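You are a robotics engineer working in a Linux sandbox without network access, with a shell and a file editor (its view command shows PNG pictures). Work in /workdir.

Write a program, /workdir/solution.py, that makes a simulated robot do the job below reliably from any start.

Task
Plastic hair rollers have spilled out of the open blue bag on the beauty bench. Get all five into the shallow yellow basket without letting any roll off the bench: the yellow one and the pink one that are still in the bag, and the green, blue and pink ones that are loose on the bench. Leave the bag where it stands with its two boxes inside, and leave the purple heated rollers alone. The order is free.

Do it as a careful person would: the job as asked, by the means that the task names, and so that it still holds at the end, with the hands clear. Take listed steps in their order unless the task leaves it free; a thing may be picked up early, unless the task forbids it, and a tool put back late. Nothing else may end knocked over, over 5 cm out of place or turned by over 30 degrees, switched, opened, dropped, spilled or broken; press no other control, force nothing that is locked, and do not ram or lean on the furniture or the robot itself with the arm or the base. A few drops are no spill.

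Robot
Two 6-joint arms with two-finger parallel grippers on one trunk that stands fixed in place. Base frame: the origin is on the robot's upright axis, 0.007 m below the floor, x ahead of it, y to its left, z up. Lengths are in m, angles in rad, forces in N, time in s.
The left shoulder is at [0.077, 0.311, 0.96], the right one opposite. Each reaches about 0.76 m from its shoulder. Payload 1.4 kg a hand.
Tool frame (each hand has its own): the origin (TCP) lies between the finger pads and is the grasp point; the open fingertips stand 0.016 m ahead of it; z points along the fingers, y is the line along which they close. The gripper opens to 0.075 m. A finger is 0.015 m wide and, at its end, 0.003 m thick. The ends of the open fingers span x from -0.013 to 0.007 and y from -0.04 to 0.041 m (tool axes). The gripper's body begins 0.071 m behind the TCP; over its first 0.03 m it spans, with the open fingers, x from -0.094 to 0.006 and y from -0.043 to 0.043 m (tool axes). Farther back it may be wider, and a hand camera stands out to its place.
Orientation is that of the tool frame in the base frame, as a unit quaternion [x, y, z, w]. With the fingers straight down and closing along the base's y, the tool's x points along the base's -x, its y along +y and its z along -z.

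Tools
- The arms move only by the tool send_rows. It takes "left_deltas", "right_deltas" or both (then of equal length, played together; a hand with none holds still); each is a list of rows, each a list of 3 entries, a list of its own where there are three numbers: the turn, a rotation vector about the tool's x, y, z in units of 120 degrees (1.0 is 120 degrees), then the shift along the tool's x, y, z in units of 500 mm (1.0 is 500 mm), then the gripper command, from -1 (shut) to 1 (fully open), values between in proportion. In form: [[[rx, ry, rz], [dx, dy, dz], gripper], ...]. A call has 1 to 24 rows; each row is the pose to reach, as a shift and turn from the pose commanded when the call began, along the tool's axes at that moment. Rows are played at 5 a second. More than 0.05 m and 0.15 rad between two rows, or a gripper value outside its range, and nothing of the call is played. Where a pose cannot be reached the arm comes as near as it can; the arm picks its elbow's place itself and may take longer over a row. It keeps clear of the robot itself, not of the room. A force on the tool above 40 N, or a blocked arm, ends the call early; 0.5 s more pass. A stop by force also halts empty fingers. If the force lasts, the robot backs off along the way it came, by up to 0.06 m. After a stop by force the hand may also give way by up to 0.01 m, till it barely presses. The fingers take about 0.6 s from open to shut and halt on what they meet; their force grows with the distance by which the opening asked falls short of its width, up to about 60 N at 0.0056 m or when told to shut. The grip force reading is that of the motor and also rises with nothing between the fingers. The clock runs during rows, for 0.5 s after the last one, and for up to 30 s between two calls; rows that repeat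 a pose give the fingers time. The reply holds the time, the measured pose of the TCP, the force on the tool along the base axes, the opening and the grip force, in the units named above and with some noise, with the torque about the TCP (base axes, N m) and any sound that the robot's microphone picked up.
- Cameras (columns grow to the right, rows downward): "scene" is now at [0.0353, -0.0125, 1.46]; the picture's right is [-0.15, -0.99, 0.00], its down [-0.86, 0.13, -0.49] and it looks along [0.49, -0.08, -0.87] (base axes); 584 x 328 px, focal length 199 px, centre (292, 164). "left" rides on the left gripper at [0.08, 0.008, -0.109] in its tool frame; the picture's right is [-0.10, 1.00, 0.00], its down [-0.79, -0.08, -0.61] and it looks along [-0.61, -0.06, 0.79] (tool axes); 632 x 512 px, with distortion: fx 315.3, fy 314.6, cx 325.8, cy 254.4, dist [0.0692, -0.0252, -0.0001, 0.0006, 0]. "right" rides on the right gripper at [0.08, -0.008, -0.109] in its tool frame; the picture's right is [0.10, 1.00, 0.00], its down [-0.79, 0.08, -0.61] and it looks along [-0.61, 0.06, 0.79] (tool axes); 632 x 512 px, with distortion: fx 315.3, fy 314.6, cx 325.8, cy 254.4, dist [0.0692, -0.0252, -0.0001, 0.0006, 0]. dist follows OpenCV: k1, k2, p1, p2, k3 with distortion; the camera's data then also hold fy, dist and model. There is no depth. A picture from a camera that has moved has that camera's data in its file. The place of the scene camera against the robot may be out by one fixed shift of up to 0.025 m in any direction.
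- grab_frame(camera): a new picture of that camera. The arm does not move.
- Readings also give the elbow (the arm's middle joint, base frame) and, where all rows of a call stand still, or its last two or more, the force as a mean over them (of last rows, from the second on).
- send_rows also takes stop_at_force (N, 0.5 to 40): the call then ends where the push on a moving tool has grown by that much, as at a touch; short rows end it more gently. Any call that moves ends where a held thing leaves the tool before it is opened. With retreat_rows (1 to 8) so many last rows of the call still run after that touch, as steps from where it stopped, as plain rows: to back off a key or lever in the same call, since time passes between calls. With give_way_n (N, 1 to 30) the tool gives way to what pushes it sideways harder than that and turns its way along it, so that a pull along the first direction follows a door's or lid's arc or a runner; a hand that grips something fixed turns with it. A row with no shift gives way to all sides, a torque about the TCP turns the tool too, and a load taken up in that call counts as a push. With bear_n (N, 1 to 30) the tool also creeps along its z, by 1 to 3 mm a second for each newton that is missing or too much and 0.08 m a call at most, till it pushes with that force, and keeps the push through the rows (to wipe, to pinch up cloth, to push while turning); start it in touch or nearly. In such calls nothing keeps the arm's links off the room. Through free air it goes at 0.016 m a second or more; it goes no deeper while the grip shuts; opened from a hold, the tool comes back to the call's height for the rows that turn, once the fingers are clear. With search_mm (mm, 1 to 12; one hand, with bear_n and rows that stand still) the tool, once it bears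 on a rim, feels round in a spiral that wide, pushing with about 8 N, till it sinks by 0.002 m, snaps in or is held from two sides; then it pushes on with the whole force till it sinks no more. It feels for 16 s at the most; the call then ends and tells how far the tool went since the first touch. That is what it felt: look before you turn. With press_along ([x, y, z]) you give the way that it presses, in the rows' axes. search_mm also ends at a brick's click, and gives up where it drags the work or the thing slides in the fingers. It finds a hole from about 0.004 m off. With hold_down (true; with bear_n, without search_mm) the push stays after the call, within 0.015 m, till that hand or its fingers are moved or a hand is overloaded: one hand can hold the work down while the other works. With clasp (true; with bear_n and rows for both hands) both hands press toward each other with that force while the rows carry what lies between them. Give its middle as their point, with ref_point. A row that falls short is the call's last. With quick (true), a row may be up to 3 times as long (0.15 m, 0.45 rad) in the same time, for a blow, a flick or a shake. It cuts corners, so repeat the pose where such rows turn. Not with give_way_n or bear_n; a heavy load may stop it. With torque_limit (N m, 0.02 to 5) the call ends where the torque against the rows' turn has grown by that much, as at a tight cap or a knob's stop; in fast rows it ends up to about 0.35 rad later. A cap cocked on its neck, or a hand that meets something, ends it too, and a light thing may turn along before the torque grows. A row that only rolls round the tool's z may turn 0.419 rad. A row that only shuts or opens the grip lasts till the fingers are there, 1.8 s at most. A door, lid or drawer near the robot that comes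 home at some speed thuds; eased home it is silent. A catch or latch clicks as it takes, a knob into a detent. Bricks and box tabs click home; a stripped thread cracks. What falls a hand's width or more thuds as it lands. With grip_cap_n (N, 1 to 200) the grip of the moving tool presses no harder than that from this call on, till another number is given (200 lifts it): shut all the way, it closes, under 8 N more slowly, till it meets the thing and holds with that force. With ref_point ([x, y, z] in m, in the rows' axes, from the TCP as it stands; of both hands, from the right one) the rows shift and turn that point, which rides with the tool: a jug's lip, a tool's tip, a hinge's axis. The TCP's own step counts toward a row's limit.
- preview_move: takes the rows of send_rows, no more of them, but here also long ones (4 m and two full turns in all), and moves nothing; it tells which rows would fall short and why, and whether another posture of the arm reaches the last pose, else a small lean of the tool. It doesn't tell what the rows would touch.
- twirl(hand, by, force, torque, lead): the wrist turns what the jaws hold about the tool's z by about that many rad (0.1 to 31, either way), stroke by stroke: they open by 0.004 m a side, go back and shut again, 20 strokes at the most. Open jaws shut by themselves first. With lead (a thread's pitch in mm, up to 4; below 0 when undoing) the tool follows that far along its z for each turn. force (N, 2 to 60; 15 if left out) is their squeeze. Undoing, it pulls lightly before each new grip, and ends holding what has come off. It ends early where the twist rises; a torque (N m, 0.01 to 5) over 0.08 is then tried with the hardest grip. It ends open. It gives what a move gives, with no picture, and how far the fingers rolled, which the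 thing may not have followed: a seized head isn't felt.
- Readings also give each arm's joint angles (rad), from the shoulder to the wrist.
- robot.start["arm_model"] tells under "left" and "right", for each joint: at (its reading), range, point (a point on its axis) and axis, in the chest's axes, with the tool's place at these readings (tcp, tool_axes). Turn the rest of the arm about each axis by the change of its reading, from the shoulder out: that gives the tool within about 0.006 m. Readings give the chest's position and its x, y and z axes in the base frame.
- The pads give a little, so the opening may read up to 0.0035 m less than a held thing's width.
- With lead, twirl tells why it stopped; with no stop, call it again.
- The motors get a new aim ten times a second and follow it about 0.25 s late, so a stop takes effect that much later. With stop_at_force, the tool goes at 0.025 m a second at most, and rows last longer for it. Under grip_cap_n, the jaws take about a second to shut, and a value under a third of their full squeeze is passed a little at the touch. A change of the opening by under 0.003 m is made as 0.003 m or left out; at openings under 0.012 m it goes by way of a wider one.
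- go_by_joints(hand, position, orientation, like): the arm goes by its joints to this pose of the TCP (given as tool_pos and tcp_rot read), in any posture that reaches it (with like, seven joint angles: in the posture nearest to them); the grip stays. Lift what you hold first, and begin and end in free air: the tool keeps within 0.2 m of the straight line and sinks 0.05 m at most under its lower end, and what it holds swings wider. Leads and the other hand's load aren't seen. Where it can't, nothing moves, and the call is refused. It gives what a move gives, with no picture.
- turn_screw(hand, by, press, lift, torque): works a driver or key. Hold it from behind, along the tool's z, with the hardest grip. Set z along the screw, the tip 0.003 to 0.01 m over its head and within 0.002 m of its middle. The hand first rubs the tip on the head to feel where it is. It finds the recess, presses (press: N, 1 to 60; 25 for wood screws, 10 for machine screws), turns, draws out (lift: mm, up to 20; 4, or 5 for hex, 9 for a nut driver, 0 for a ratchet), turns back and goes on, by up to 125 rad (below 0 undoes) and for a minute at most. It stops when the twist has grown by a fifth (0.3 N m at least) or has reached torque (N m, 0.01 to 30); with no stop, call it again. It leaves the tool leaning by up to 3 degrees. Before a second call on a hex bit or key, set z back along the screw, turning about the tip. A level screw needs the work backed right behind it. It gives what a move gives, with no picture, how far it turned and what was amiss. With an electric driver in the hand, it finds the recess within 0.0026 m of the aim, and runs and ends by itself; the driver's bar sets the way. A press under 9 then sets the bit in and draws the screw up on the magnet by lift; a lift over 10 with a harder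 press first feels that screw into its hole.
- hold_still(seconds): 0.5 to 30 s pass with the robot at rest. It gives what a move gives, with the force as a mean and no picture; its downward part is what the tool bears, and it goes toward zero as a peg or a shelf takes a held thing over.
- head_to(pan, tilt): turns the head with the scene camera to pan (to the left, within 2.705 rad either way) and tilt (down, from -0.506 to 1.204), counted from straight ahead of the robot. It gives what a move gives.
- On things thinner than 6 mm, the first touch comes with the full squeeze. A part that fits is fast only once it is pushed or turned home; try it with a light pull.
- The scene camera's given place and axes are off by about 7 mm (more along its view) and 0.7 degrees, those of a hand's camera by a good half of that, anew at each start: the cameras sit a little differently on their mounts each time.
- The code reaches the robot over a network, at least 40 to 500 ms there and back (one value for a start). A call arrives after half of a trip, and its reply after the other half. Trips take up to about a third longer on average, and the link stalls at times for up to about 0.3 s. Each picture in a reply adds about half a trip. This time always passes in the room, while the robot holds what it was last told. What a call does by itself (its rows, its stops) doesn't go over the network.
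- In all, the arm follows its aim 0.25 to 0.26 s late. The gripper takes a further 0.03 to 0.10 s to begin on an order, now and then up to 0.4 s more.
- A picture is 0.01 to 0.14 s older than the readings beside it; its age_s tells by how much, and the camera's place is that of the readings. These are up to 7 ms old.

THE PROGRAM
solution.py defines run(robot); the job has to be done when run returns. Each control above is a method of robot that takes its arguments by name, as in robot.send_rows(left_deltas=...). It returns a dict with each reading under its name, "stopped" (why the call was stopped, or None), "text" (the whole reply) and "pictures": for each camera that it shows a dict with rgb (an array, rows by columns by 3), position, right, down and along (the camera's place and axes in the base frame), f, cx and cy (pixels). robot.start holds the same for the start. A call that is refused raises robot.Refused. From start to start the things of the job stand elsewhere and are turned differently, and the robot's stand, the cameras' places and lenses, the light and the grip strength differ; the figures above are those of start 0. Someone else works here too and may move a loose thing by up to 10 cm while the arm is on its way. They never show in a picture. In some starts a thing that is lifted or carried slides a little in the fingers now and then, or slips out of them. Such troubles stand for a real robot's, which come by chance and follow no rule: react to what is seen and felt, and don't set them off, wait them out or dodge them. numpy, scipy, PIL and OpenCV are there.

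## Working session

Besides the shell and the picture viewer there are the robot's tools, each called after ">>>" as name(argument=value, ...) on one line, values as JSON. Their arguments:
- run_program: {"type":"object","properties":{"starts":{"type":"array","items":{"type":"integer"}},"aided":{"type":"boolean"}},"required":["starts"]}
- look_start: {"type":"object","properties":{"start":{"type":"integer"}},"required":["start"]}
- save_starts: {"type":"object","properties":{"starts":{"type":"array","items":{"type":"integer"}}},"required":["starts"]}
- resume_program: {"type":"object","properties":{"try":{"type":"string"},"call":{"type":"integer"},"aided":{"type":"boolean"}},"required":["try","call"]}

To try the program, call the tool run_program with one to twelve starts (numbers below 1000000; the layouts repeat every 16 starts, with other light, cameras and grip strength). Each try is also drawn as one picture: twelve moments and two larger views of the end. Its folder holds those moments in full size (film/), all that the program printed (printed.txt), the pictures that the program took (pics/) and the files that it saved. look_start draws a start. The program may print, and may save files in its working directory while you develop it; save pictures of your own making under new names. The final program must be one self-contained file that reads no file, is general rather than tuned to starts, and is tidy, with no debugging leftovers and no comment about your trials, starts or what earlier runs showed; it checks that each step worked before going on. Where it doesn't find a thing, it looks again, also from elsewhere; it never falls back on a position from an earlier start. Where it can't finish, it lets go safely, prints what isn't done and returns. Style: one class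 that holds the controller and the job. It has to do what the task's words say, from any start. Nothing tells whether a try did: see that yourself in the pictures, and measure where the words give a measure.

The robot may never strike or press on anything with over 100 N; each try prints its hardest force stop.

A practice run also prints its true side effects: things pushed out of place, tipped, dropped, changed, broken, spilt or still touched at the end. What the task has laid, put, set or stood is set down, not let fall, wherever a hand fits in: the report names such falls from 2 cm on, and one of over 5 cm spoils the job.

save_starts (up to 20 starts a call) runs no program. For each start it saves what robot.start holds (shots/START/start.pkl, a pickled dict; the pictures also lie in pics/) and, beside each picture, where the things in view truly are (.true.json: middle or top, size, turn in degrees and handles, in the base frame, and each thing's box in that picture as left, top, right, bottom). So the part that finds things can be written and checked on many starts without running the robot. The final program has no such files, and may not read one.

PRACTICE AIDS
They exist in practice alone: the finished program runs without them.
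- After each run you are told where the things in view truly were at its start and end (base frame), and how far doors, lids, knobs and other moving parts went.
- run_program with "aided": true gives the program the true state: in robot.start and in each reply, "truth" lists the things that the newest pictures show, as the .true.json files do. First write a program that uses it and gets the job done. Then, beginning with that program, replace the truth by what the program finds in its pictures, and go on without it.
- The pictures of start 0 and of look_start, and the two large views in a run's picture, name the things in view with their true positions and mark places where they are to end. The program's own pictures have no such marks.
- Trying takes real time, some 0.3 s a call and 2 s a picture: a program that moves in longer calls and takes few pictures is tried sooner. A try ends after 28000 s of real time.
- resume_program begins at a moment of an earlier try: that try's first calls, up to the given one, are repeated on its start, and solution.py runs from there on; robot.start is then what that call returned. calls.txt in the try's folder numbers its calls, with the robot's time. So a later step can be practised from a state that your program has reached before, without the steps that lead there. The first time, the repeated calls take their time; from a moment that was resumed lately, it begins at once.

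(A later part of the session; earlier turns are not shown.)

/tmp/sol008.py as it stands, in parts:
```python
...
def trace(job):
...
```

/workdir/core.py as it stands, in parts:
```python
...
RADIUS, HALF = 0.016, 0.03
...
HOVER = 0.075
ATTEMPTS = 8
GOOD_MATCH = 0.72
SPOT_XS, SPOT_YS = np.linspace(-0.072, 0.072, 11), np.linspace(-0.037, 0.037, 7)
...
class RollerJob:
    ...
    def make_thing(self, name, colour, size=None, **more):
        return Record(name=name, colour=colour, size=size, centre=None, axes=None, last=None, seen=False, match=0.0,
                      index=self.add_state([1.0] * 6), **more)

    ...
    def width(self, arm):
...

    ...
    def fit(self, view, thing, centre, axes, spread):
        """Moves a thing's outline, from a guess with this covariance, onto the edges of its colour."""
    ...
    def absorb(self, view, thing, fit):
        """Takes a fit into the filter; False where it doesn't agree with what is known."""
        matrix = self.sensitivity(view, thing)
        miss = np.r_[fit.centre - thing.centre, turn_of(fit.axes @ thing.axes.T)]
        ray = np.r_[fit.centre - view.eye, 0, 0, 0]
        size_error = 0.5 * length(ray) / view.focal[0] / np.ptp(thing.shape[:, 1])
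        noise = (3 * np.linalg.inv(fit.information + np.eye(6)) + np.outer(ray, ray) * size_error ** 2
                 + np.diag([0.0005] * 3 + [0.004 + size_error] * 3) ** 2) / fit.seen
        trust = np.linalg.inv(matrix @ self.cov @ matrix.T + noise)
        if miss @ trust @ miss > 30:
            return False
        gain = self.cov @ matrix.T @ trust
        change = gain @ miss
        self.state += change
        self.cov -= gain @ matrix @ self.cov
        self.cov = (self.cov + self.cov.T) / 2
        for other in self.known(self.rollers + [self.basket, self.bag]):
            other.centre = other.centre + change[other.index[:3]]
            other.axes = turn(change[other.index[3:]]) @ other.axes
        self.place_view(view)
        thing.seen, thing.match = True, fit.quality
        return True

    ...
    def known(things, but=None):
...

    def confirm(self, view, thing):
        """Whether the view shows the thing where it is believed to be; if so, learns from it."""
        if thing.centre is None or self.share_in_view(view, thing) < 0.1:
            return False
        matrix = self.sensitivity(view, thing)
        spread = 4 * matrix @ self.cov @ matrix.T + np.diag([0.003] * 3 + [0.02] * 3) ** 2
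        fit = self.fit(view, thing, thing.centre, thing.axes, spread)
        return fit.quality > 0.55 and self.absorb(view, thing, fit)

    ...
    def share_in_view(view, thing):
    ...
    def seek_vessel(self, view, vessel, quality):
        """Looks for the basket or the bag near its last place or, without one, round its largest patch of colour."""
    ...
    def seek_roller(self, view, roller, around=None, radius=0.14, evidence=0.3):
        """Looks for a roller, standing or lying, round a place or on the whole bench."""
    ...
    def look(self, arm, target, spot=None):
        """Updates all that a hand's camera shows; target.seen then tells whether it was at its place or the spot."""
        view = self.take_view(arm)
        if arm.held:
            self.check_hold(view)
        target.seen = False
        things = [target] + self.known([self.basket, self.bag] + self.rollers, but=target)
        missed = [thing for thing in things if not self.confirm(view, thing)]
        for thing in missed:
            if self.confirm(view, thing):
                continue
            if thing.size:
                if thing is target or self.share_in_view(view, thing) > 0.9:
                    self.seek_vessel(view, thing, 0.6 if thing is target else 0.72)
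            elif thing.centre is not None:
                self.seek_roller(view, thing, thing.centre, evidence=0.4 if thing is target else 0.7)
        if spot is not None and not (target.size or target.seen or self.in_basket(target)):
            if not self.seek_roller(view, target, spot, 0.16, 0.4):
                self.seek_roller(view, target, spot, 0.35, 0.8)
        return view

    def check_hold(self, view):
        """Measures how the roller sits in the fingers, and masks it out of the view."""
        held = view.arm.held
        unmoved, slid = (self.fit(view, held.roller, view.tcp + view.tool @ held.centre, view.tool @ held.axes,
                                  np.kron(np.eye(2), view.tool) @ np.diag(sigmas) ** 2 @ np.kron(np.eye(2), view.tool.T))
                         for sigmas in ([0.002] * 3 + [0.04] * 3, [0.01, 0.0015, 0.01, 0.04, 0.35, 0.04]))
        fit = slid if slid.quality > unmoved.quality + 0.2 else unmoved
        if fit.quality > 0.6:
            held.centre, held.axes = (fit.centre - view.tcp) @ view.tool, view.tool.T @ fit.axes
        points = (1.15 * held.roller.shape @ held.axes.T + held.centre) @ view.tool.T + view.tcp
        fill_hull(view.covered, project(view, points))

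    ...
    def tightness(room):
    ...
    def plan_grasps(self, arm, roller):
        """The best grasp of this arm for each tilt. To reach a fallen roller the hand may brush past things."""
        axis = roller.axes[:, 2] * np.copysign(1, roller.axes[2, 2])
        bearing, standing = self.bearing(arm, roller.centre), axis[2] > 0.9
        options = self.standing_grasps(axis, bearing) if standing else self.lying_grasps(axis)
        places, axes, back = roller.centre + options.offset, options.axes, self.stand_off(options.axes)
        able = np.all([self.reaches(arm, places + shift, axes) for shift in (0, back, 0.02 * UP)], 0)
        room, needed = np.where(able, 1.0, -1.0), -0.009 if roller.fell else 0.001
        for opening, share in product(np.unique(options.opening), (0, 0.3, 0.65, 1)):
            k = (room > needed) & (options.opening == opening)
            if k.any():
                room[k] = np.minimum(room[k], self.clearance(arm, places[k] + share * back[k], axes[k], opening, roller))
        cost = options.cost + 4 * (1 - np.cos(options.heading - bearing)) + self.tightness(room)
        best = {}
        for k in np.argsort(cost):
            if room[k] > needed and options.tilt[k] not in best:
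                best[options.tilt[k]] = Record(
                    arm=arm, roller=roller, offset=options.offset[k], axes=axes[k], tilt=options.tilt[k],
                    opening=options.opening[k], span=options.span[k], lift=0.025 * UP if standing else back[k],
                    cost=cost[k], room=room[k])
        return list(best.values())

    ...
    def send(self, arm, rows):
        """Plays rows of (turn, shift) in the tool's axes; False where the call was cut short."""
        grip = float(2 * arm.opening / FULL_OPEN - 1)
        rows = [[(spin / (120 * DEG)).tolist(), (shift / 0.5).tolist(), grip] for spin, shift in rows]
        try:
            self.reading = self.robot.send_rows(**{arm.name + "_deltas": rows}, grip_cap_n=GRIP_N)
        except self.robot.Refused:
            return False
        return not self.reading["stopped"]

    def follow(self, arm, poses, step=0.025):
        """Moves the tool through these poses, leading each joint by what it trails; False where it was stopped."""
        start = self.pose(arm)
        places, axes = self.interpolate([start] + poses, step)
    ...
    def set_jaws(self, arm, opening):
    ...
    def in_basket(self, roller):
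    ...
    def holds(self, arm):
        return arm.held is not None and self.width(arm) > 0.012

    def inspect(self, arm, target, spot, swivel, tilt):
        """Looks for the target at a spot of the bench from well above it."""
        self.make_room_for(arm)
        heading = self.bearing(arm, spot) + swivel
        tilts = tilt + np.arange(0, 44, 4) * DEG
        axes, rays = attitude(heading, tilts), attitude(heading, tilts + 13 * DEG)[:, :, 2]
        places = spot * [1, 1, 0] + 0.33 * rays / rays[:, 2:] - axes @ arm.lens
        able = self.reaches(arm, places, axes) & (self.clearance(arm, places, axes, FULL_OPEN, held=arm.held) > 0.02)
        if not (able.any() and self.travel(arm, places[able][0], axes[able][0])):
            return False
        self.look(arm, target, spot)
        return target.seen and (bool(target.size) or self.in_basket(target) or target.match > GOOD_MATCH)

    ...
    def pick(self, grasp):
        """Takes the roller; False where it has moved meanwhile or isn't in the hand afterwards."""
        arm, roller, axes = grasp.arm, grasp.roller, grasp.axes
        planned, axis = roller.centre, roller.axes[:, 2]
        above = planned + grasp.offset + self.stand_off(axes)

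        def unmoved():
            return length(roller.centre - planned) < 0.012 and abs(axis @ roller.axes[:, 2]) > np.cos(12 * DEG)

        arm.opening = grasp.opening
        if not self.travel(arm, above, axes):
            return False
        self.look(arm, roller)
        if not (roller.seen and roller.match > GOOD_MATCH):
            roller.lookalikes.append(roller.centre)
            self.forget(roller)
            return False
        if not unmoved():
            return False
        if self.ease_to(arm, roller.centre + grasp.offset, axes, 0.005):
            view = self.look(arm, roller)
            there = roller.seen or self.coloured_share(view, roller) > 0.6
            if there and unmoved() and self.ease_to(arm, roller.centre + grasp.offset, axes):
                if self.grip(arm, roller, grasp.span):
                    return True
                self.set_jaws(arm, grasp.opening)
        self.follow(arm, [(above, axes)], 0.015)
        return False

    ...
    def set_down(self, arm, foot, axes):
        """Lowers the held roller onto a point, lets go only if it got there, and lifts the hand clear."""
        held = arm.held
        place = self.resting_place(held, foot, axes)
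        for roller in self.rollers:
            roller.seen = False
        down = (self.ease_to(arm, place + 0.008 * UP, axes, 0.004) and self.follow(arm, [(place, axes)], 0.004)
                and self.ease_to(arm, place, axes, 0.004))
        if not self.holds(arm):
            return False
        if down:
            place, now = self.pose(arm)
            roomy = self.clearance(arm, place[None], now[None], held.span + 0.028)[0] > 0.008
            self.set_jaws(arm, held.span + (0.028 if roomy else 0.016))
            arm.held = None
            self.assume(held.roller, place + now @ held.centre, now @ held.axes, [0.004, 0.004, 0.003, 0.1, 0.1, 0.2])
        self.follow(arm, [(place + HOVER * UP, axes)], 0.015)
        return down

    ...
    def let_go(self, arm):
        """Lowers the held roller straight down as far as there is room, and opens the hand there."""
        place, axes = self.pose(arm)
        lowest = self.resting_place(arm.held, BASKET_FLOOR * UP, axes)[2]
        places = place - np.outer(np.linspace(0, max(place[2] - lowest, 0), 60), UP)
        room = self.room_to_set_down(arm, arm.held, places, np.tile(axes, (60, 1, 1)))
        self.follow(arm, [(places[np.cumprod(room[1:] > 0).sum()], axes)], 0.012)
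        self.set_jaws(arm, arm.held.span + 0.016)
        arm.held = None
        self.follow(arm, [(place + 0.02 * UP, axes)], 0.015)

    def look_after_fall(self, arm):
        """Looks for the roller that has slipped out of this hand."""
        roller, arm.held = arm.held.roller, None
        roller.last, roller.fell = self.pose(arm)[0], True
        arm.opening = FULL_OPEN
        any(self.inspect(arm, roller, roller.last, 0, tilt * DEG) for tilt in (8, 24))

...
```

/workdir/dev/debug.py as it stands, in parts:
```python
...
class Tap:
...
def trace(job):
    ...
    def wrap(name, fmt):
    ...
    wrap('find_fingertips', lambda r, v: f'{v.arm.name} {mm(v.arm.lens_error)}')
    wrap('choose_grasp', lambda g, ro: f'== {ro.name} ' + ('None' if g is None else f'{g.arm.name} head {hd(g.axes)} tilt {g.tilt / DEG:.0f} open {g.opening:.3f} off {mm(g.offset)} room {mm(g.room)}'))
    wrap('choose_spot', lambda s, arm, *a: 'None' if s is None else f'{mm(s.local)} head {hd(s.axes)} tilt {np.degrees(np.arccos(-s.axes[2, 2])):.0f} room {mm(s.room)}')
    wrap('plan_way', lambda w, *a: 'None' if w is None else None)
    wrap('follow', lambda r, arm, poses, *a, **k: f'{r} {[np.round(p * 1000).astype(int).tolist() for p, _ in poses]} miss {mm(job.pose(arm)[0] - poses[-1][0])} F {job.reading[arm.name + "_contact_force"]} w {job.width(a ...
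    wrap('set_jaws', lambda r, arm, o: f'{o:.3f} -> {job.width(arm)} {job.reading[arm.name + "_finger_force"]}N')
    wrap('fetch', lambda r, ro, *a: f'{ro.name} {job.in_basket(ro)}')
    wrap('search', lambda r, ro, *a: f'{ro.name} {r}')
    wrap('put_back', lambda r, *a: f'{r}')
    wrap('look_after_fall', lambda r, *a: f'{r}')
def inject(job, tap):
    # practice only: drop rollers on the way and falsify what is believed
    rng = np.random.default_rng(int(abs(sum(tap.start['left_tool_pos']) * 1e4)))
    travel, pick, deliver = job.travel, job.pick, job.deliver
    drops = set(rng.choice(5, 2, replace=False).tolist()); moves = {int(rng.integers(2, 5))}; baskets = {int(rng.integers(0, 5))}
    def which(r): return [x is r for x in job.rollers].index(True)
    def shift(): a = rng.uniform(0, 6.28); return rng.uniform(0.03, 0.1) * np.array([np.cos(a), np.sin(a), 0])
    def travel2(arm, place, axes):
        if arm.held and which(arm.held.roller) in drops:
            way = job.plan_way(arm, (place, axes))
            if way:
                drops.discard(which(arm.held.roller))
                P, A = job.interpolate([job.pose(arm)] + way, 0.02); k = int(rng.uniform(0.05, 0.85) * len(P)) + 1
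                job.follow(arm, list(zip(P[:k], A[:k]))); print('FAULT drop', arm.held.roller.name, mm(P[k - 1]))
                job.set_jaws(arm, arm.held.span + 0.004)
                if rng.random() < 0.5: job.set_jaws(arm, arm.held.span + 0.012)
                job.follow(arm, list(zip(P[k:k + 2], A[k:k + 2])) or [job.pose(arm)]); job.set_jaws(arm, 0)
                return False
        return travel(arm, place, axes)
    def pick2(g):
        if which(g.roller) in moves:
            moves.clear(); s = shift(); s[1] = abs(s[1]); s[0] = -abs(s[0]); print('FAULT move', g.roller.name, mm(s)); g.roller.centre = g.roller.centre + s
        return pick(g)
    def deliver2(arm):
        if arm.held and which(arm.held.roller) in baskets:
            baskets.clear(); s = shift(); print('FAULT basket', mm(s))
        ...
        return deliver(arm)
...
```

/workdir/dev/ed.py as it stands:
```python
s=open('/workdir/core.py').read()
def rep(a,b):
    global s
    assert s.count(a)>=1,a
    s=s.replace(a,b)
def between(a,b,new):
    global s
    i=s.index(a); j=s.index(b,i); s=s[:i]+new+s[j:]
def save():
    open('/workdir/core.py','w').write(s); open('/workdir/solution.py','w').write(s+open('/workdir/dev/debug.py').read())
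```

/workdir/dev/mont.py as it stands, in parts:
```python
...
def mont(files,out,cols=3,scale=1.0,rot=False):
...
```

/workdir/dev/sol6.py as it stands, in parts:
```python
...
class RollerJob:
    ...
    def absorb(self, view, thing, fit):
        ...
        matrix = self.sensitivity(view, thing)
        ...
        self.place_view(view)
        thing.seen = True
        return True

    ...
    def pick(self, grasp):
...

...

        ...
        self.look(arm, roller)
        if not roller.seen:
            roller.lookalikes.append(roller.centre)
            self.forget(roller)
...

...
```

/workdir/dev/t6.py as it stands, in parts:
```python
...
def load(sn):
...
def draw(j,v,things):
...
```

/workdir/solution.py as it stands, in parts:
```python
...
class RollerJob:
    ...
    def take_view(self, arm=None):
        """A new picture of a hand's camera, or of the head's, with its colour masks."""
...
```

```bash
cd /workdir && python3 - <<'E'
import sys; sys.path.insert(0,'/workdir/dev')
from ed import *
rep('''        thing.seen, thing.match = True, fit.quality
''','''        thing.seen = True
''')
rep(''' match=0.0,''','')
rep('''        if not (roller.seen and roller.match > GOOD_MATCH):
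''','''        if not roller.seen:
''')
rep('''        return target.seen and (bool(target.size) or self.in_basket(target) or target.match > GOOD_MATCH)''','''        return target.seen''')
rep('''    def confirm(self, view, thing):''','''    def confirm(self, view, thing, strict=False):''')
rep('''        return fit.quality > 0.55 and self.absorb''','''        return fit.quality > (GOOD_MATCH if strict else 0.55) and self.absorb''')
between('''        target.seen = False
        things =''','''    def check_hold''','''        target.seen = False
        wanted = None if target.size or self.in_basket(target) else target
        things = [target] + self.known([self.basket, self.bag] + self.rollers, but=target)
        missed = [thing for thing in things if not self.confirm(view, thing, thing is wanted)]
        for thing in missed:
            if self.confirm(view, thing, thing is wanted):
                continue
            if thing.size:
                if thing is target or self.share_in_view(view, thing) > 0.9:
                    self.seek_vessel(view, thing, 0.6 if thing is target else GOOD_MATCH)
            elif thing.centre is not None:
                self.seek_roller(view, thing, thing.centre, evidence=0.4 if thing is target else 0.7)
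        if wanted and not wanted.seen and spot is not None and not self.seek_roller(view, wanted, spot, 0.16, 0.4):
            self.seek_roller(view, wanted, spot, 0.35, 0.8)
        return view

''')
rep('''        """The best grasp of this arm for each tilt. To reach a fallen roller the hand may brush past things."""''','''        """The best grasp of this arm for each tilt; where there is no other, one that brushes past something."""''')
rep('''        room, needed = np.where(able, 1.0, -1.0), -0.009 if roller.fell else 0.001
''','''        room = np.where(able, 1.0, -1.0)
''')
rep('room > needed','room > -BRUSH'); rep('room[k] > needed','room[k] > -BRUSH')
rep('''ATTEMPTS = 8
''','''BRUSH = 0.009
ATTEMPTS = 8
''')
rep('''        except self.robot.Refused:
            return False
        return not self.reading["stopped"]
''','''        except self.robot.Refused:
            return False
        stopped = self.reading["stopped"]
        if stopped and arm.held:
            self.reading = self.robot.hold_still(seconds=1.0)  # emptied jaws need a moment to shut
        return not stopped
''')
rep('''self.width(arm) > 0.012''','''self.width(arm) > RADIUS''')
rep('''        self.set_jaws(arm, arm.held.span + 0.016)
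        arm.held = None
''','''        self.set_jaws(arm, arm.held.span + 0.016)
''')
rep('''            if not self.holds(arm):
                self.look_after_fall(arm)
                return
        self.let_go(arm)
''','''        if self.holds(arm):
            self.let_go(arm)
        self.look_after_fall(arm)
''')
rep('''"""Looks for the roller that has slipped out of this hand."""''','''"""Looks for the roller that has left this hand on the way."""''')
rep('''            if arm.held:
                self.let_go(arm)''','''            if self.holds(arm):
                self.let_go(arm)''')
save()
d=open('/workdir/dev/debug.py').read()
d=d.replace("    wrap('put_back'","    wrap('let_go', lambda r, *a: f'{r}')\n    wrap('put_back'")
d=d.replace("int(rng.uniform(0.05, 0.85) * len(P))","int(rng.uniform(0.0, 0.6) * len(P))").replace("* 1e4)))","* 1e4)) + 1)")
open('/workdir/dev/debug.py','w').write(d); save()
E
time python3 dev/t7.py
```

```text
start0 pr t38/38 g13 s12 1.4s | yr t38/38 g16 s12 1.0s | gl t34/34 g28 s12 0.7s | bl t38/38 g28 s10 1.1s | pl t62/62 g9 s13 0.3s
start1 pl t34/34 g15 s16 2.5s | yr t34/34 g17 s14 1.7s | gl t42/42 g15 s14 1.8s | bl t34/34 g26 s14 1.3s | pl t34/34 g24 s16 1.1s
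start13 pr t50/50 g11 s6 0.8s | yr t50/50 g16 s7 0.8s | gl t34/34 g21 s15 0.9s | bl t46/46 g12 s10 1.0s | pl t58/58 g14 s11 0.7s
start2 pr t38/38 g16 s6 1.9s | yr t34/34 g18 s13 1.4s | gl t34/34 g28 s15 1.4s | pl t38/38 g17 s13 1.0s | bl t38/38 g28 s13 1.2s
start4 pr t42/42 g13 s13 2.5s | yr t38/38 g16 s16 2.0s | gl t34/34 g16 s14 1.9s | bl t34/34 g28 s17 1.4s | pl t30/30 g28 s14 1.7s
start5 pr t38/38 g14 s17 1.2s | yr t42/42 g14 s10 1.1s | bl t34/34 g16 s14 0.9s | gl t38/44 g18 s5 0.7s | pl t42/42 g28 s11 0.4s
start7 pr t34/34 g16 s11 2.4s | yr t38/38 g16 s15 1.9s | bl t34/34 g28 s15 1.3s | gl t42/42 g15 s15 0.9s | pl t34/34 g28 s15 0.5s
start8 pr t46/52 g14 s19 0.3s | yr t42/42 g18 s11 0.3s | gl t38/44 g21 s11 0.6s | pl t50/50 g13 s9 0.6s | bl t46/46 g16 s9 0.3s
start101 pr t34/34 g15 s15 2.2s | yr t34/34 g18 s13 1.7s | bl t34/34 g19 s12 1.4s | gl t34/34 g22 s13 1.0s | pl t34/34 g28 s14 0.6s
start102 pr t38/44 g15 s11 0.7s | yr t42/42 g17 s10 0.4s | bl t34/34 g22 s17 0.8s | pl t38/38 g28 s3 0.7s | gl t30/30 g15 s4 0.7s
start104 pr t42/48 g15 s11 2.2s | yr t34/34 g16 s21 1.5s | gl t34/34 g19 s15 1.2s | pl t34/34 g16 s14 0.8s | bl t26/26 g15 s14 0.6s
start105 pr t38/38 g13 s16 1.5s | yr t38/38 g16 s12 1.2s | gl t34/34 g24 s15 1.7s | bl t34/34 g25 s13 0.9s | pl t34/34 g28 s12 0.5s
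start106 pr t46/52 g16 s6 1.3s | yr t34/34 g16 s6 0.9s | bl t34/34 g28 s15 1.4s | gl t38/38 g24 s14 0.8s | pl t38/38 g28 s12 0.6s
start107 pr t38/38 g16 s10 2.7s | yr t34/34 g16 s16 1.7s | gl t34/34 g28 s15 1.3s | bl t34/34 g14 s16 0.9s | pl t42/42 g17 s12 1.5s
start108 pr t38/38 g15 s16 1.9s | yr t38/38 g15 s15 1.4s | gl t38/38 g15 s13 1.1s | bl t34/34 g28 s18 0.8s | pl t34/34 g28 s13 1.0s
start109 pr t34/34 g16 s11 3.3s | yr t38/38 g16 s14 2.5s | gl t34/34 g28 s15 1.9s | bl t42/36 g14 s11 1.8s | pl t34/34 g28 s15 0.9s
start110 pr t38/38 g15 s12 2.0s | yr t34/34 g18 s13 1.6s | bl t34/34 g28 s16 1.2s | gl t38/38 g14 s18 1.1s | pl t34/34 g28 s14 0.6s
start111 pr t42/42 g14 s19 3.2s | yr t34/34 g17 s12 2.1s | gl t34/34 g17 s17 1.8s | bl t34/34 g28 s15 1.0s | pl t30/30 g28 s12 1.7s
start112 pl t34/34 g13 s13 2.5s | yr t38/38 g14 s15 1.6s | gl t34/34 g28 s13 1.1s | bl t34/34 g28 s14 0.8s | pl t30/30 g14 s16 0.7s
start98 pr t34/34 g14 s16 2.0s | yr t34/34 g17 s17 1.6s | gl t34/34 g28 s14 1.4s | pl t34/34 g15 s12 0.9s | bl t34/34 g28 s13 0.6s
real	1m58.622s
user	2m7.123s
sys	0m2.541s
```

```bash
cd /workdir && python3 - <<'E'
import sys; sys.path.insert(0,'/workdir/dev')
from ed import *
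rep('''(1 - np.cos(options.heading - bearing)) + self.tightness(room)
''','''(1 - np.cos(options.heading - bearing)) + self.tightness(room) + 20 * (room < 0.001)
''')
save()
E
python3 -c "import solution"
```

```text
(no output)
```

>>> run_program(starts=[3,1,2,4,7,9,10,11], aided=true)

```text
start 3: the program ran to its end; ended at 332 s after 177 calls; force stops 0; side effects: hair roller was dropped, not set down; hair roller was let fall 12 cm into its place; picture: runs/009_start3/film.png
truly, at the start (base frame, m): hair roller middle [0.381, 0.223, 0.804], turned 129.0 degrees; peg basket top [0.432, 0.05, 0.777], turned -93.0 degrees; hair roller middle [0.472, 0.236, 0.804], turned 94.0 degrees; hair roller middle [0.541, 0.36, 0.804], turned -119.0 degrees; hair roller middle [0.496, -0.128, 0.872], turned 92.0 degrees; hair roller middle [0.497, -0.32, 0.888], turned 84.0 degrees; peg basket middle [0.432, 0.05, 0.799], turned -93.0 degrees; prayer beads box middle [0.487, -0.146, 0.812], turned 92.0 degrees; baby bag middle [0.499, -0.223, 0.875], turned 92.0 degrees; laundry soap box middle [0.492, -0.271, 0.821], turned 84.0 degrees; gel nail on its stand middle [0.646, 0.111, 0.79], turned 92.0 degrees; gel nail on its stand middle [0.647, 0.056, 0.79], turned 92.0 degrees; used foundation brush middle [0.434, 0.495, 0.786], turned 92.0 degrees; dish of henna paste middle [0.662, 0.252, 0.784], turned 92.0 degrees; beauty bench second drawer middle [0.553, 0.051, 0.664], slid to 0.0 (shut 0.0, open 0.311)
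truly, at the end (base frame, m): hair roller middle [0.436, 0.1, 0.793], turned 28.0 degrees; peg basket top [0.432, 0.05, 0.777], turned -93.0 degrees; hair roller middle [0.397, 0.064, 0.808], turned 104.0 degrees; hair roller middle [0.44, -0.007, 0.808], turned 171.0 degrees; hair roller middle [0.456, 0.046, 0.808], turned 139.0 degrees; hair roller middle [0.481, -0.242, 0.888], turned 89.0 degrees; used foundation brush middle [0.434, 0.495, 0.786], turned 92.0 degrees; used foundation brush middle [0.479, 0.496, 0.786], turned 92.0 degrees
truly, parts that move: beauty bench second drawer slides from 0 (shut) to 311 (open) mm: 0 at the start, 0 to 0 on the way, 0 at the end; ultrasonic cleaner start key slides from 0 (shut) to 3 (open) mm: -0 at the start, -0 to -0 on the way, -0 at the end; nail lamp 60 second key slides from 0 (shut) to 3 (open) mm: -0 at the start, -0 to -0 on the way, -0 at the end; beauty bench third drawer slides from 0 (shut) to 311 (open) mm: 0 at the start, 0 to 0 on the way, 0 at the end; wax warmer dial turns from 0 (shut) to 160 (open) degrees: 0 at the start, 0 to 0 on the way, 0 at the end; ultrasonic cleaner lid turns from 0 (shut) to 105 (open) degrees: -0 at the start, -0 to -0 on the way, -0 at the end; nail lamp 30 second key slides from 0 (shut) to 3 (open) mm: -0 at the start, -0 to -0 on the way, -0 at the end; brush washer key slides from 0 (shut) to 3 (open) mm: -0 at the start, -0 to -0 on the way, -0 at the end
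Not seen in the basket: yellow roller from the bag

start 1: the program ran to its end; ended at 436 s after 246 calls; force stops 0; side effects: hair roller on the floor; picture: runs/009_start1/film.png
truly, at the start (base frame, m): hair roller middle [0.41, 0.346, 0.804], turned 78.0 degrees; peg basket top [0.469, 0.14, 0.777], turned 16.0 degrees; hair roller middle [0.539, 0.301, 0.804], turned -84.0 degrees; hair roller middle [0.441, 0.403, 0.804], turned -171.0 degrees; hair roller middle [0.502, -0.047, 0.872], turned 94.0 degrees; hair roller middle [0.51, -0.239, 0.888], turned 87.0 degrees; prayer beads box middle [0.494, -0.065, 0.812], turned 94.0 degrees; baby bag middle [0.509, -0.141, 0.875], turned 94.0 degrees; peg basket middle [0.469, 0.14, 0.799], turned 16.0 degrees; laundry soap box middle [0.503, -0.19, 0.82], turned 87.0 degrees; gel nail on its stand middle [0.643, 0.198, 0.79], turned 94.0 degrees; used foundation brush middle [0.416, 0.573, 0.785], turned 94.0 degrees; gel nail on its stand middle [0.646, 0.143, 0.79], turned 94.0 degrees; dish of henna paste middle [0.654, 0.339, 0.784], turned 94.0 degrees; used foundation brush middle [0.461, 0.576, 0.785], turned 94.0 degrees; beauty bench second drawer middle [0.552, 0.134, 0.664], slid to 0.0 (shut 0.0, open 0.311)
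truly, at the end (base frame, m): hair roller middle [0.53, 0.144, 0.793], turned 101.0 degrees; peg basket top [0.469, 0.14, 0.777], turned 16.0 degrees; hair roller middle [0.449, 0.107, 0.808], turned -147.0 degrees; hair roller middle [0.434, 0.168, 0.808], turned 62.0 degrees; hair roller middle [0.398, 0.134, 0.808], turned 76.0 degrees; used foundation brush middle [0.416, 0.573, 0.785], turned 94.0 degrees; used foundation brush middle [0.461, 0.576, 0.785], turned 94.0 degrees
truly, parts that move: beauty bench second drawer slides from 0 (shut) to 311 (open) mm: 0 at the start, 0 to 0 on the way, 0 at the end; ultrasonic cleaner start key slides from 0 (shut) to 3 (open) mm: -0 at the start, -0 to -0 on the way, -0 at the end; nail lamp 60 second key slides from 0 (shut) to 3 (open) mm: -0 at the start, -0 to -0 on the way, -0 at the end; nail lamp 30 second key slides from 0 (shut) to 3 (open) mm: -0 at the start, -0 to -0 on the way, -0 at the end; beauty bench third drawer slides from 0 (shut) to 311 (open) mm: 0 at the start, 0 to 0 on the way, 0 at the end; wax warmer dial turns from 0 (shut) to 160 (open) degrees: 0 at the start, 0 to 0 on the way, 0 at the end; ultrasonic cleaner lid turns from 0 (shut) to 105 (open) degrees: -0 at the start, -0 to -0 on the way, -0 at the end; brush washer key slides from 0 (shut) to 3 (open) mm: -0 at the start, -0 to -0 on the way, -0 at the end
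Not seen in the basket: blue roller from the bench

start 2: the program ran to its end; ended at 224 s after 119 calls; force stops 0; side effects: none; picture: runs/009_start2/film.png
truly, at the start (base frame, m): hair roller middle [0.442, 0.347, 0.808], turned 46.0 degrees; peg basket top [0.517, 0.073, 0.781], turned 2.0 degrees; hair roller middle [0.535, 0.205, 0.808], turned -90.0 degrees; hair roller middle [0.607, 0.416, 0.808], turned 114.0 degrees; hair roller middle [0.517, -0.07, 0.876], turned 91.0 degrees; hair roller middle [0.515, -0.262, 0.891], turned 83.0 degrees; prayer beads box middle [0.508, -0.088, 0.816], turned 91.0 degrees; baby bag middle [0.519, -0.165, 0.879], turned 90.0 degrees; used foundation brush middle [0.467, 0.554, 0.789], turned 90.0 degrees; laundry soap box middle [0.51, -0.213, 0.824], turned 83.0 degrees; peg basket middle [0.517, 0.073, 0.803], turned 2.0 degrees; used foundation brush middle [0.512, 0.554, 0.789], turned 90.0 degrees
truly, at the end (base frame, m): hair roller middle [0.572, 0.111, 0.812], turned -32.0 degrees; peg basket top [0.517, 0.073, 0.781], turned 2.0 degrees; hair roller middle [0.532, 0.061, 0.812], turned -91.0 degrees; hair roller middle [0.475, 0.047, 0.796], turned 15.0 degrees; hair roller middle [0.576, 0.061, 0.812], turned 103.0 degrees; hair roller middle [0.443, 0.095, 0.812], turned 58.0 degrees; used foundation brush middle [0.467, 0.554, 0.789], turned 90.0 degrees; used foundation brush middle [0.512, 0.554, 0.789], turned 90.0 degrees
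truly, parts that move: beauty bench second drawer slides from 0 (shut) to 311 (open) mm: 0 at the start, 0 to 0 on the way, 0 at the end; ultrasonic cleaner start key slides from 0 (shut) to 3 (open) mm: -0 at the start, -0 to -0 on the way, -0 at the end; nail lamp 60 second key slides from 0 (shut) to 3 (open) mm: -0 at the start, -0 to -0 on the way, -0 at the end; nail lamp tray slides from 0 (shut) to 110 (open) mm: 0 at the start, 0 to 0 on the way, 0 at the end; nail lamp 30 second key slides from 0 (shut) to 3 (open) mm: -0 at the start, -0 to -0 on the way, -0 at the end; beauty bench third drawer slides from 0 (shut) to 311 (open) mm: 0 at the start, 0 to 0 on the way, 0 at the end; wax warmer dial turns from 0 (shut) to 160 (open) degrees: 0 at the start, 0 to 0 on the way, 0 at the end; ultrasonic cleaner lid turns from 0 (shut) to 105 (open) degrees: -0 at the start, -0 to -0 on the way, -0 at the end
All five rollers are in the basket.

start 4: the program ran to its end; ended at 259 s after 133 calls; force stops 1, the hardest at 115 N; side effects: peg basket was pushed out of place; picture: runs/009_start4/film.png
truly, at the start (base frame, m): hair roller middle [0.416, 0.202, 0.809], turned -17.0 degrees; peg basket top [0.483, 0.09, 0.782], turned -173.0 degrees; hair roller middle [0.564, 0.288, 0.809], turned 94.0 degrees; hair roller middle [0.477, 0.29, 0.809], turned -23.0 degrees; hair roller middle [0.502, -0.074, 0.877], turned 97.0 degrees; hair roller middle [0.521, -0.266, 0.893], turned 90.0 degrees; used foundation brush middle [0.383, 0.54, 0.79], turned 97.0 degrees; used foundation brush middle [0.428, 0.545, 0.79], turned 97.0 degrees; prayer beads box middle [0.495, -0.093, 0.817], turned 97.0 degrees; baby bag middle [0.514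, -0.168, 0.88], turned 97.0 degrees; laundry soap box middle [0.511, -0.217, 0.825], turned 90.0 degrees; peg basket middle [0.483, 0.09, 0.804], turned -173.0 degrees; border henna block middle [0.616, 0.463, 0.805], turned 97.0 degrees
truly, at the end (base frame, m): hair roller middle [0.42, 0.059, 0.813], turned -19.0 degrees; peg basket top [0.413, 0.097, 0.782], turned -172.0 degrees; hair roller middle [0.44, 0.122, 0.813], turned 56.0 degrees; hair roller middle [0.473, 0.092, 0.813], turned -34.0 degrees; hair roller middle [0.325, 0.12, 0.798], turned 22.0 degrees; hair roller middle [0.374, 0.079, 0.798], turned 137.0 degrees; used foundation brush middle [0.383, 0.54, 0.79], turned 97.0 degrees; used foundation brush middle [0.428, 0.545, 0.79], turned 97.0 degrees
truly, parts that move: ultrasonic cleaner start key slides from 0 (shut) to 3 (open) mm: -0 at the start, -0 to -0 on the way, -0 at the end; beauty bench second drawer slides from 0 (shut) to 311 (open) mm: 0 at the start, 0 to 0 on the way, 0 at the end; nail lamp 60 second key slides from 0 (shut) to 3 (open) mm: -0 at the start, -0 to -0 on the way, -0 at the end; beauty bench third drawer slides from 0 (shut) to 311 (open) mm: 0 at the start, 0 to 0 on the way, 0 at the end; wax warmer dial turns from 0 (shut) to 160 (open) degrees: 0 at the start, 0 to 0 on the way, 0 at the end; ultrasonic cleaner lid turns from 0 (shut) to 105 (open) degrees: -0 at the start, -0 to -0 on the way, -0 at the end; nail lamp 30 second key slides from 0 (shut) to 3 (open) mm: -0 at the start, -0 to -0 on the way, -0 at the end; brush washer key slides from 0 (shut) to 3 (open) mm: -0 at the start, -0 to -0 on the way, -0 at the end
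   STOP 54 stopped in row 3 (right hand): the force on the tool passed its limit at 115 N (the readings are from after t
All five rollers are in the basket.

start 7: the program ran to its end; ended at 255 s after 120 calls; force stops 0; side effects: none; picture: runs/009_start7/film.png
truly, at the start (base frame, m): hair roller middle [0.568, 0.262, 0.804], turned 7.0 degrees; peg basket top [0.475, 0.038, 0.777], turned 167.0 degrees; hair roller middle [0.582, 0.194, 0.804], turned 83.0 degrees; hair roller middle [0.47, 0.306, 0.804], turned -19.0 degrees; hair roller middle [0.499, -0.131, 0.872], turned 87.0 degrees; hair roller middle [0.484, -0.322, 0.888], turned 80.0 degrees; prayer beads box middle [0.489, -0.148, 0.812], turned 87.0 degrees; peg basket middle [0.475, 0.038, 0.799], turned 167.0 degrees; used foundation brush middle [0.491, 0.495, 0.786], turned 87.0 degrees; baby bag middle [0.494, -0.226, 0.875], turned 87.0 degrees; laundry soap box middle [0.483, -0.273, 0.821], turned 80.0 degrees; used foundation brush middle [0.536, 0.492, 0.786], turned 87.0 degrees
truly, at the end (base frame, m): hair roller middle [0.443, 0.02, 0.808], turned 15.0 degrees; peg basket top [0.475, 0.038, 0.777], turned 167.0 degrees; hair roller middle [0.532, 0.025, 0.793], turned -135.0 degrees; hair roller middle [0.407, 0.054, 0.808], turned -42.0 degrees; hair roller middle [0.479, -0.002, 0.808], turned -169.0 degrees; hair roller middle [0.493, 0.059, 0.808], turned 102.0 degrees; used foundation brush middle [0.491, 0.495, 0.786], turned 87.0 degrees; used foundation brush middle [0.536, 0.492, 0.786], turned 87.0 degrees; laundry soap box middle [0.483, -0.273, 0.821], turned 79.0 degrees
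truly, parts that move: ultrasonic cleaner start key slides from 0 (shut) to 3 (open) mm: -0 at the start, -0 to -0 on the way, -0 at the end; beauty bench second drawer slides from 0 (shut) to 311 (open) mm: 0 at the start, 0 to 0 on the way, 0 at the end; nail lamp 60 second key slides from 0 (shut) to 3 (open) mm: -0 at the start, -0 to -0 on the way, -0 at the end; nail lamp 30 second key slides from 0 (shut) to 3 (open) mm: -0 at the start, -0 to -0 on the way, -0 at the end; beauty bench third drawer slides from 0 (shut) to 311 (open) mm: 0 at the start, 0 to 0 on the way, 0 at the end; wax warmer dial turns from 0 (shut) to 160 (open) degrees: 0 at the start, 0 to 0 on the way, 0 at the end; ultrasonic cleaner lid turns from 0 (shut) to 105 (open) degrees: -0 at the start, -0 to -0 on the way, -0 at the end; brush washer key slides from 0 (shut) to 3 (open) mm: -0 at the start, -0 to -0 on the way, -0 at the end
All five rollers are in the basket.

start 9: the program ran to its end; ended at 447 s after 221 calls; force stops 0; side effects: hair roller on the floor; picture: runs/009_start9/film.png
truly, at the start (base frame, m): hair roller middle [0.439, 0.216, 0.808], turned -116.0 degrees; peg basket top [0.533, 0.002, 0.781], turned 173.0 degrees; hair roller middle [0.606, 0.277, 0.808], turned 124.0 degrees; hair roller middle [0.534, 0.277, 0.808], turned 126.0 degrees; hair roller middle [0.586, -0.163, 0.876], turned 95.0 degrees; peg basket middle [0.533, 0.002, 0.803], turned 173.0 degrees; prayer beads box middle [0.579, -0.182, 0.816], turned 96.0 degrees; baby bag middle [0.596, -0.257, 0.879], turned 95.0 degrees; used foundation brush middle [0.484, 0.454, 0.789], turned 95.0 degrees; laundry soap box middle [0.592, -0.306, 0.824], turned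 88.0 degrees; used foundation brush middle [0.529, 0.458, 0.789], turned 95.0 degrees
truly, at the end (base frame, m): peg basket top [0.533, 0.002, 0.781], turned 173.0 degrees; hair roller middle [0.537, 0.027, 0.796], turned 15.0 degrees; hair roller middle [0.464, 0.024, 0.812], turned 108.0 degrees; hair roller middle [0.547, -0.036, 0.812], turned 174.0 degrees; hair roller middle [0.588, -0.018, 0.812], turned 89.0 degrees; used foundation brush middle [0.484, 0.454, 0.789], turned 95.0 degrees; used foundation brush middle [0.529, 0.458, 0.789], turned 95.0 degrees; practice pad middle [0.456, 0.774, 0.781], turned -85.0 degrees
truly, parts that move: ultrasonic cleaner start key slides from 0 (shut) to 3 (open) mm: -0 at the start, -0 to -0 on the way, -0 at the end; beauty bench second drawer slides from 0 (shut) to 311 (open) mm: 0 at the start, 0 to 0 on the way, 0 at the end; nail lamp 60 second key slides from 0 (shut) to 3 (open) mm: -0 at the start, -0 to -0 on the way, -0 at the end; beauty bench third drawer slides from 0 (shut) to 311 (open) mm: 0 at the start, 0 to 0 on the way, 0 at the end; wax warmer dial turns from 0 (shut) to 160 (open) degrees: 0 at the start, 0 to 0 on the way, 0 at the end; ultrasonic cleaner lid turns from 0 (shut) to 105 (open) degrees: -0 at the start, -0 to -0 on the way, -0 at the end; nail lamp 30 second key slides from 0 (shut) to 3 (open) mm: -0 at the start, -0 to -0 on the way, -0 at the end; brush washer key slides from 0 (shut) to 3 (open) mm: -0 at the start, -0 to -0 on the way, -0 at the end
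Not seen in the basket: green roller from the bench

start 10: the program ran to its end; ended at 217 s after 116 calls; force stops 0; side effects: none; picture: runs/009_start10/film.png
truly, at the start (base frame, m): hair roller middle [0.498, 0.138, 0.803], turned 115.0 degrees; peg basket top [0.488, -0.011, 0.776], turned 175.0 degrees; hair roller middle [0.571, 0.195, 0.803], turned -57.0 degrees; hair roller middle [0.398, 0.202, 0.803], turned 55.0 degrees; hair roller middle [0.475, -0.176, 0.871], turned 86.0 degrees; hair roller middle [0.456, -0.367, 0.887], turned 78.0 degrees; prayer beads box middle [0.465, -0.193, 0.811], turned 86.0 degrees; used foundation brush middle [0.479, 0.45, 0.785], turned 85.0 degrees; baby bag middle [0.468, -0.27, 0.875], turned 86.0 degrees; peg basket middle [0.488, -0.011, 0.798], turned 175.0 degrees; used foundation brush middle [0.524, 0.446, 0.785], turned 85.0 degrees; laundry soap box middle [0.456, -0.318, 0.82], turned 78.0 degrees
truly, at the end (base frame, m): hair roller middle [0.458, -0.023, 0.807], turned 109.0 degrees; peg basket top [0.488, -0.011, 0.776], turned 175.0 degrees; hair roller middle [0.519, 0.01, 0.807], turned -123.0 degrees; hair roller middle [0.414, 0.006, 0.807], turned 61.0 degrees; hair roller middle [0.518, -0.037, 0.807], turned 116.0 degrees; hair roller middle [0.564, -0.03, 0.807], turned 49.0 degrees; used foundation brush middle [0.479, 0.45, 0.785], turned 85.0 degrees; laundry soap box middle [0.457, -0.318, 0.82], turned 76.0 degrees; used foundation brush middle [0.524, 0.446, 0.785], turned 85.0 degrees; baby bag middle [0.468, -0.27, 0.875], turned 86.0 degrees
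truly, parts that move: ultrasonic cleaner start key slides from 0 (shut) to 3 (open) mm: -0 at the start, -0 to -0 on the way, -0 at the end; beauty bench second drawer slides from 0 (shut) to 311 (open) mm: 0 at the start, 0 to 0 on the way, 0 at the end; nail lamp 60 second key slides from 0 (shut) to 3 (open) mm: -0 at the start, -0 to -0 on the way, -0 at the end; ultrasonic cleaner lid turns from 0 (shut) to 105 (open) degrees: -0 at the start, -0 to -0 on the way, -0 at the end; nail lamp 30 second key slides from 0 (shut) to 3 (open) mm: -0 at the start, -0 to -0 on the way, -0 at the end; beauty bench third drawer slides from 0 (shut) to 311 (open) mm: 0 at the start, 0 to 0 on the way, 0 at the end; wax warmer dial turns from 0 (shut) to 160 (open) degrees: 0 at the start, 0 to 0 on the way, 0 at the end; nail lamp tray slides from 0 (shut) to 110 (open) mm: 0 at the start, 0 to 0 on the way, 0 at the end
All five rollers are in the basket.

start 11: the program ran to its end; ended at 696 s after 282 calls; force stops 0; side effects: hair roller was dropped, not set down; hair roller was let fall 16 cm into its place; picture: runs/009_start11/film.png
truly, at the start (base frame, m): hair roller middle [0.362, 0.276, 0.806], turned -99.0 degrees; peg basket top [0.446, 0.058, 0.779], turned -9.0 degrees; hair roller middle [0.45, 0.296, 0.806], turned -99.0 degrees; hair roller middle [0.43, 0.364, 0.806], turned -39.0 degrees; hair roller middle [0.485, -0.091, 0.874], turned 93.0 degrees; hair roller middle [0.491, -0.283, 0.89], turned 86.0 degrees; prayer beads box middle [0.478, -0.109, 0.814], turned 93.0 degrees; baby bag middle [0.491, -0.186, 0.877], turned 93.0 degrees; peg basket middle [0.446, 0.058, 0.801], turned -9.0 degrees; laundry soap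 box middle [0.485, -0.234, 0.823], turned 86.0 degrees; gel nail on its stand middle [0.63, 0.152, 0.793], turned 93.0 degrees; gel nail on its stand middle [0.633, 0.097, 0.793], turned 93.0 degrees; used foundation brush middle [0.41, 0.53, 0.788], turned 93.0 degrees; dish of henna paste middle [0.643, 0.292, 0.786], turned 93.0 degrees; gel nail on its stand middle [0.636, 0.042, 0.793], turned 93.0 degrees; beauty bench second drawer middle [0.539, 0.089, 0.666], slid to 0.0 (shut 0.0, open 0.311)
truly, at the end (base frame, m): hair roller middle [0.372, 0.056, 0.81], turned -118.0 degrees; peg basket top [0.446, 0.058, 0.779], turned -9.0 degrees; hair roller middle [0.497, 0.025, 0.81], turned -168.0 degrees; hair roller middle [0.462, 0.069, 0.795], turned -90.0 degrees; hair roller middle [0.413, 0.027, 0.81], turned -162.0 degrees; hair roller middle [0.428, -0.108, 0.865], turned 167.0 degrees; used foundation brush middle [0.41, 0.53, 0.788], turned 93.0 degrees; used foundation brush middle [0.455, 0.532, 0.788], turned 93.0 degrees
truly, parts that move: beauty bench second drawer slides from 0 (shut) to 311 (open) mm: 0 at the start, 0 to 0 on the way, 0 at the end; ultrasonic cleaner start key slides from 0 (shut) to 3 (open) mm: -0 at the start, -0 to -0 on the way, -0 at the end; nail lamp 60 second key slides from 0 (shut) to 3 (open) mm: -0 at the start, -0 to -0 on the way, -0 at the end; beauty bench third drawer slides from 0 (shut) to 311 (open) mm: 0 at the start, 0 to 0 on the way, 0 at the end; wax warmer dial turns from 0 (shut) to 160 (open) degrees: 0 at the start, 0 to 0 on the way, 0 at the end; ultrasonic cleaner lid turns from 0 (shut) to 105 (open) degrees: -0 at the start, -0 to -0 on the way, -0 at the end; beauty bench first drawer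 slides from 0 (shut) to 311 (open) mm: 0 at the start, 0 to 0 on the way, 0 at the end; brush washer key slides from 0 (shut) to 3 (open) mm: -0 at the start, -0 to -0 on the way, -0 at the end
Not seen in the basket: yellow roller from the bag
```

```bash
cd /workdir && cat > dev/tr.sh <<'E'
# tr.sh run from to
awk -v a=$2 -v b=$3 '{ if (match($0,/^\[[0-9]+/)) n=substr($0,2,RLENGTH-1)+0; if (n>=a && n<=b) print }' runs/$1/trace.txt | grep -vE "find_fing|^      ${X:+|$X}" | sed -E 's/ bench 0\.[0-9]+$//; s/ cpu[0-9.]*//; s/ roller from the//; s/ t[0-9.]+\]/]/; s/\.[0-9]([],])/\1/g' | cut -c1-${W:-150}
E
bash dev/tr.sh 009_start4 36 62; python3 - <<'E'
import pickle
st,log=pickle.load(open('/workdir/runs/009_start4/log.pkl','rb'))
print(log[53][2]['text'][:900])
E
```

```text
[36] follow True [[422, -194, 240], [346, -215, 263], [346, -215, 263]] miss [0, -0, 0] F [2, 0, 1] w 0.0749
[37] look right False yellow None | bag:0.92 pink:0.76 green:0.86 blue:0.99 pink:0.95
[37] look_after_fall None
[37] fetch yellow bag False
[38] follow True [[346, -215, 264], [170, -520, 245], [170, -520, 245]] miss [-0, 1, -1] F [1, 3, -1] w 0.0749
[39] seek_vessel True basket [478, 88, -0] az1.00 err[-4, -2]
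[39] seek_roller True yellow [568, -359, 30] az1.00 err[-21, 7, 20]
[39] look_over_bench True basket:0.88 bag:0.83 green:0.96 blue:0.99 pink:0.95 yellow:0.67
[39] choose_grasp == yellow bag right head 17 tilt 34 open 0.064 off [1, 0, 14] room 15.4
[40] follow True [[169, -519, 243], [541, -368, 109], [541, -368, 109]] miss [-1, -2, 1] F [-4, 0, -0] w 0.0629
[41] seek_roller True yellow [583, -366, 15] az0.00 err[-6, 0, 6]
[41] look right True yellow [583, -366, 15] az0.00 err[-6, 0, 6] | bag:0.80 yellow:0.83
[41] fetch yellow bag False
[41] choose_grasp == yellow bag right head -32 tilt 22 open 0.060 off [13, -14, 6] room 11.1
[42] follow True [[536, -371, 110], [581, -371, 87], [581, -371, 87]] miss [1, 1, 2] F [-3, 0, -0] w 0.0598
[43] look right True yellow [583, -366, 15] az0.00 err[-7, 0, 6] | yellow:0.78 bag:0.79
[44] follow True [[597, -381, 22]] miss [0, 0, 1] F [-0, 0, 0] w 0.0598
[45] look right False yellow [583, -366, 15] az0.00 err[-7, 0, 6] | 
[46] set_jaws 0.000 -> 0.0293 16.7N
[47] follow True [[582, -372, 87]] miss [-1, 0, -4] F [2, 0, -1] w 0.0293
[47] choose_spot [-43, -24, 4] head 43 tilt 22 room 13.5
[49] follow True [[530, -365, 202], [417, 38, 202], [453, 72, 101]] miss [2, 0, 1] F [-6, -5, -1] w 0.0293
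[50] check_hold None [25, -0, -4] axis [-0.72 -0.7  -0.01]
[50] look right True basket [478, 87, -0] az1.00 err[-4, -2] | basket:0.95 green:0.95 blue:0.98
[51] follow True [[456, 76, 34]] miss [24, 11, 45] F [1, 0, 5] w 0.0293
[52] follow True [[456, 76, 34]] miss [32, 12, 38] F [3, -2, 15] w 0.0293
[53] follow True [[456, 76, 34]] miss [31, 12, 33] F [5, -2, 19] w 0.0293
   STOP 54 stopped in row 3 (right hand): the force on the tool passed its limit at 115 N (the readings are from after the stop); the commanded pose i
[55] follow False [[456, 76, 101]] miss [-11, -3, -79] F [1, 1, 1] w 0.0293
[55] choose_spot [-43, -24, 4] head 43 tilt 28 room 13.3
[56] follow True [[445, 73, 62], [456, 76, 106], [456, 76, 106]] miss [-1, -2, 0] F [-5, -4, -0] w 0.0293
[57] check_hold None [28, 1, -7] axis [-0.74 -0.66 -0.13]
[57] look right False basket [478, 87, -0] az1.00 err[62, -7] | green:0.82 blue:0.97
[58] follow True [[452, 75, 107], [358, -57, 267], [358, -57, 267]] miss [1, 1, -0] F [1, 1, -1] w 0.0293
[59] check_hold None [29, 1, -7] axis [-0.81 -0.57 -0.1 ]
[59] look right False basket [478, 87, -0] az1.00 err[62, -7] | bag:0.89 green:0.78 blue:1.00 pink:0.97
[60] follow True [[361, -54, 268], [411, -47, 255], [411, -47, 255]] miss [-0, -0, -0] F [-9, -6, -6] w 0.0293
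[61] check_hold None [29, 1, -8] axis [-0.65 -0.76  0.  ]
[61] seek_vessel True basket [411, 93, -0] az1.00 err[-4, -1]
[61] seek_roller True pink b [321, 118, 20] az0.00 err[-4, -0, 6]
[61] look right True basket [411, 93, -0] az1.00 err[-4, -1] | bag:0.76 green:0.76 blue:1.00 basket:0.91 pink:0.95
[61] choose_spot [-43, -12, 4] head 50 tilt 20 room 14.8
[62] follow True [[411, -48, 254], [391, 98, 97], [391, 98, 97]] miss [0, 0, 2] F [0, -1, 0] w 0.029
time_s: 111.8
left_tool_pos: [0.169, 0.5198, 1.0315]
left_tcp_rot: [-0.453, 0.874, 0.081, 0.155]
left_contact_force: [0.9, -0.8, -1.7]
left_wrist_torque: [0.01, -0.01, -0.05]
left_width: 0.0749
left_finger_force: 0.0
left_joint angles: [-1.121, -0.236, 0.0, 1.824, 1.206, 1.517, -0.155]
left_elbow: [0.0422, 0.2629, 1.2168]
right_tool_pos: [0.4517, 0.076, 0.8032]
right_tcp_rot: [-0.394, 0.904, 0.078, 0.149]
right_contact_force: [-1.6, -1.9, 1.0]
right_wrist_torque: [0.0, -0.06, -0.02]
right_width: 0.0293
right_finger_force: 16.3
right_joint angles: [0.756, 1.101, 0.0, 0.846, 0.857, 1.525, -0.058]
right_elbow: [0.2458, -0.1251, 1.0789]
right joints allow a turn about the tool's z of: [2.094, -1.92]
chest position: [0.0001, 0.0002, 0.9601]
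chest axes: [[1.0, 0.0, 0.0], [0.0, 1.0, 0.0], [0.0, 0.0, 1.0]]
head pan, tilt: [0.002, 0.92]
stops so far: 1, the hardest at 115 N
stopped in row 3 (righ
```

```bash
cd /workdir && cp solution.py /tmp/sol009.py && python3 dev/snap.py /tmp/sol009.py 'runs/009_*' | grep runs/; cat > dev/show.py <<'E'
# show.py cols scale run:call,call ...   (outlines as believed after confirm)
import sys; sys.path.insert(0,'dev')
from t6 import *
ims=[]
for a in sys.argv[3:]:
    d,cs=a.split(':'); cs=[int(c) for c in cs.split(',')]
    for sn in pickle.load(open(f'runs/{d}/snaps.pkl','rb')):
        if sn[0] in cs:
            j,arm=load(sn); v=j.take_view(arm); im=draw(j,v,j.rollers+[j.basket]); cv2.putText(im,f'{d} {sn[0]}',(5,im.shape[0]-8),0,0.6,(255,255,0),1); ims.append(im[:400] if 0 else im)
mont(ims,'/tmp/a.png',int(sys.argv[1]),float(sys.argv[2]))
E
bash dev/tr.sh 009_start4 13 22 | grep -v follow; python3 dev/show.py 2 0.9 009_start4:50,57
```

```text
runs/009_start10 116 116 33
runs/009_start11 260 282 92
runs/009_start4 133 133 40
runs/009_start9 221 221 82
runs/009_start1 246 246 87
runs/009_start2 119 119 32
runs/009_start3 177 177 65
runs/009_start7 120 120 33
[14] set_jaws 0.000 -> 0.0293 14.9N
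[15] choose_spot [-28, 12, 4] head 46 tilt 42 room 20.7
[17] check_hold None [7, -0, 6] axis [-0.   -0.01  1.  ]
[17] look right True basket [476, 87, 0] az1.00 err[-6, -2] | basket:0.92 green:0.97 blue:0.99 pink:0.98
[20] set_jaws 0.060 -> 0.0602 0.1N
[22] look right True pink b [446, 97, 34] az1.00 err[-5, 0, 7] | pink:0.96 basket:0.93 green:0.97 blue:0.99 pink:0.97
[22] fetch pink bag True
[22] choose_grasp == yellow bag right head 40 tilt 38 open 0.064 off [1, 1, 14] room 15.4
```

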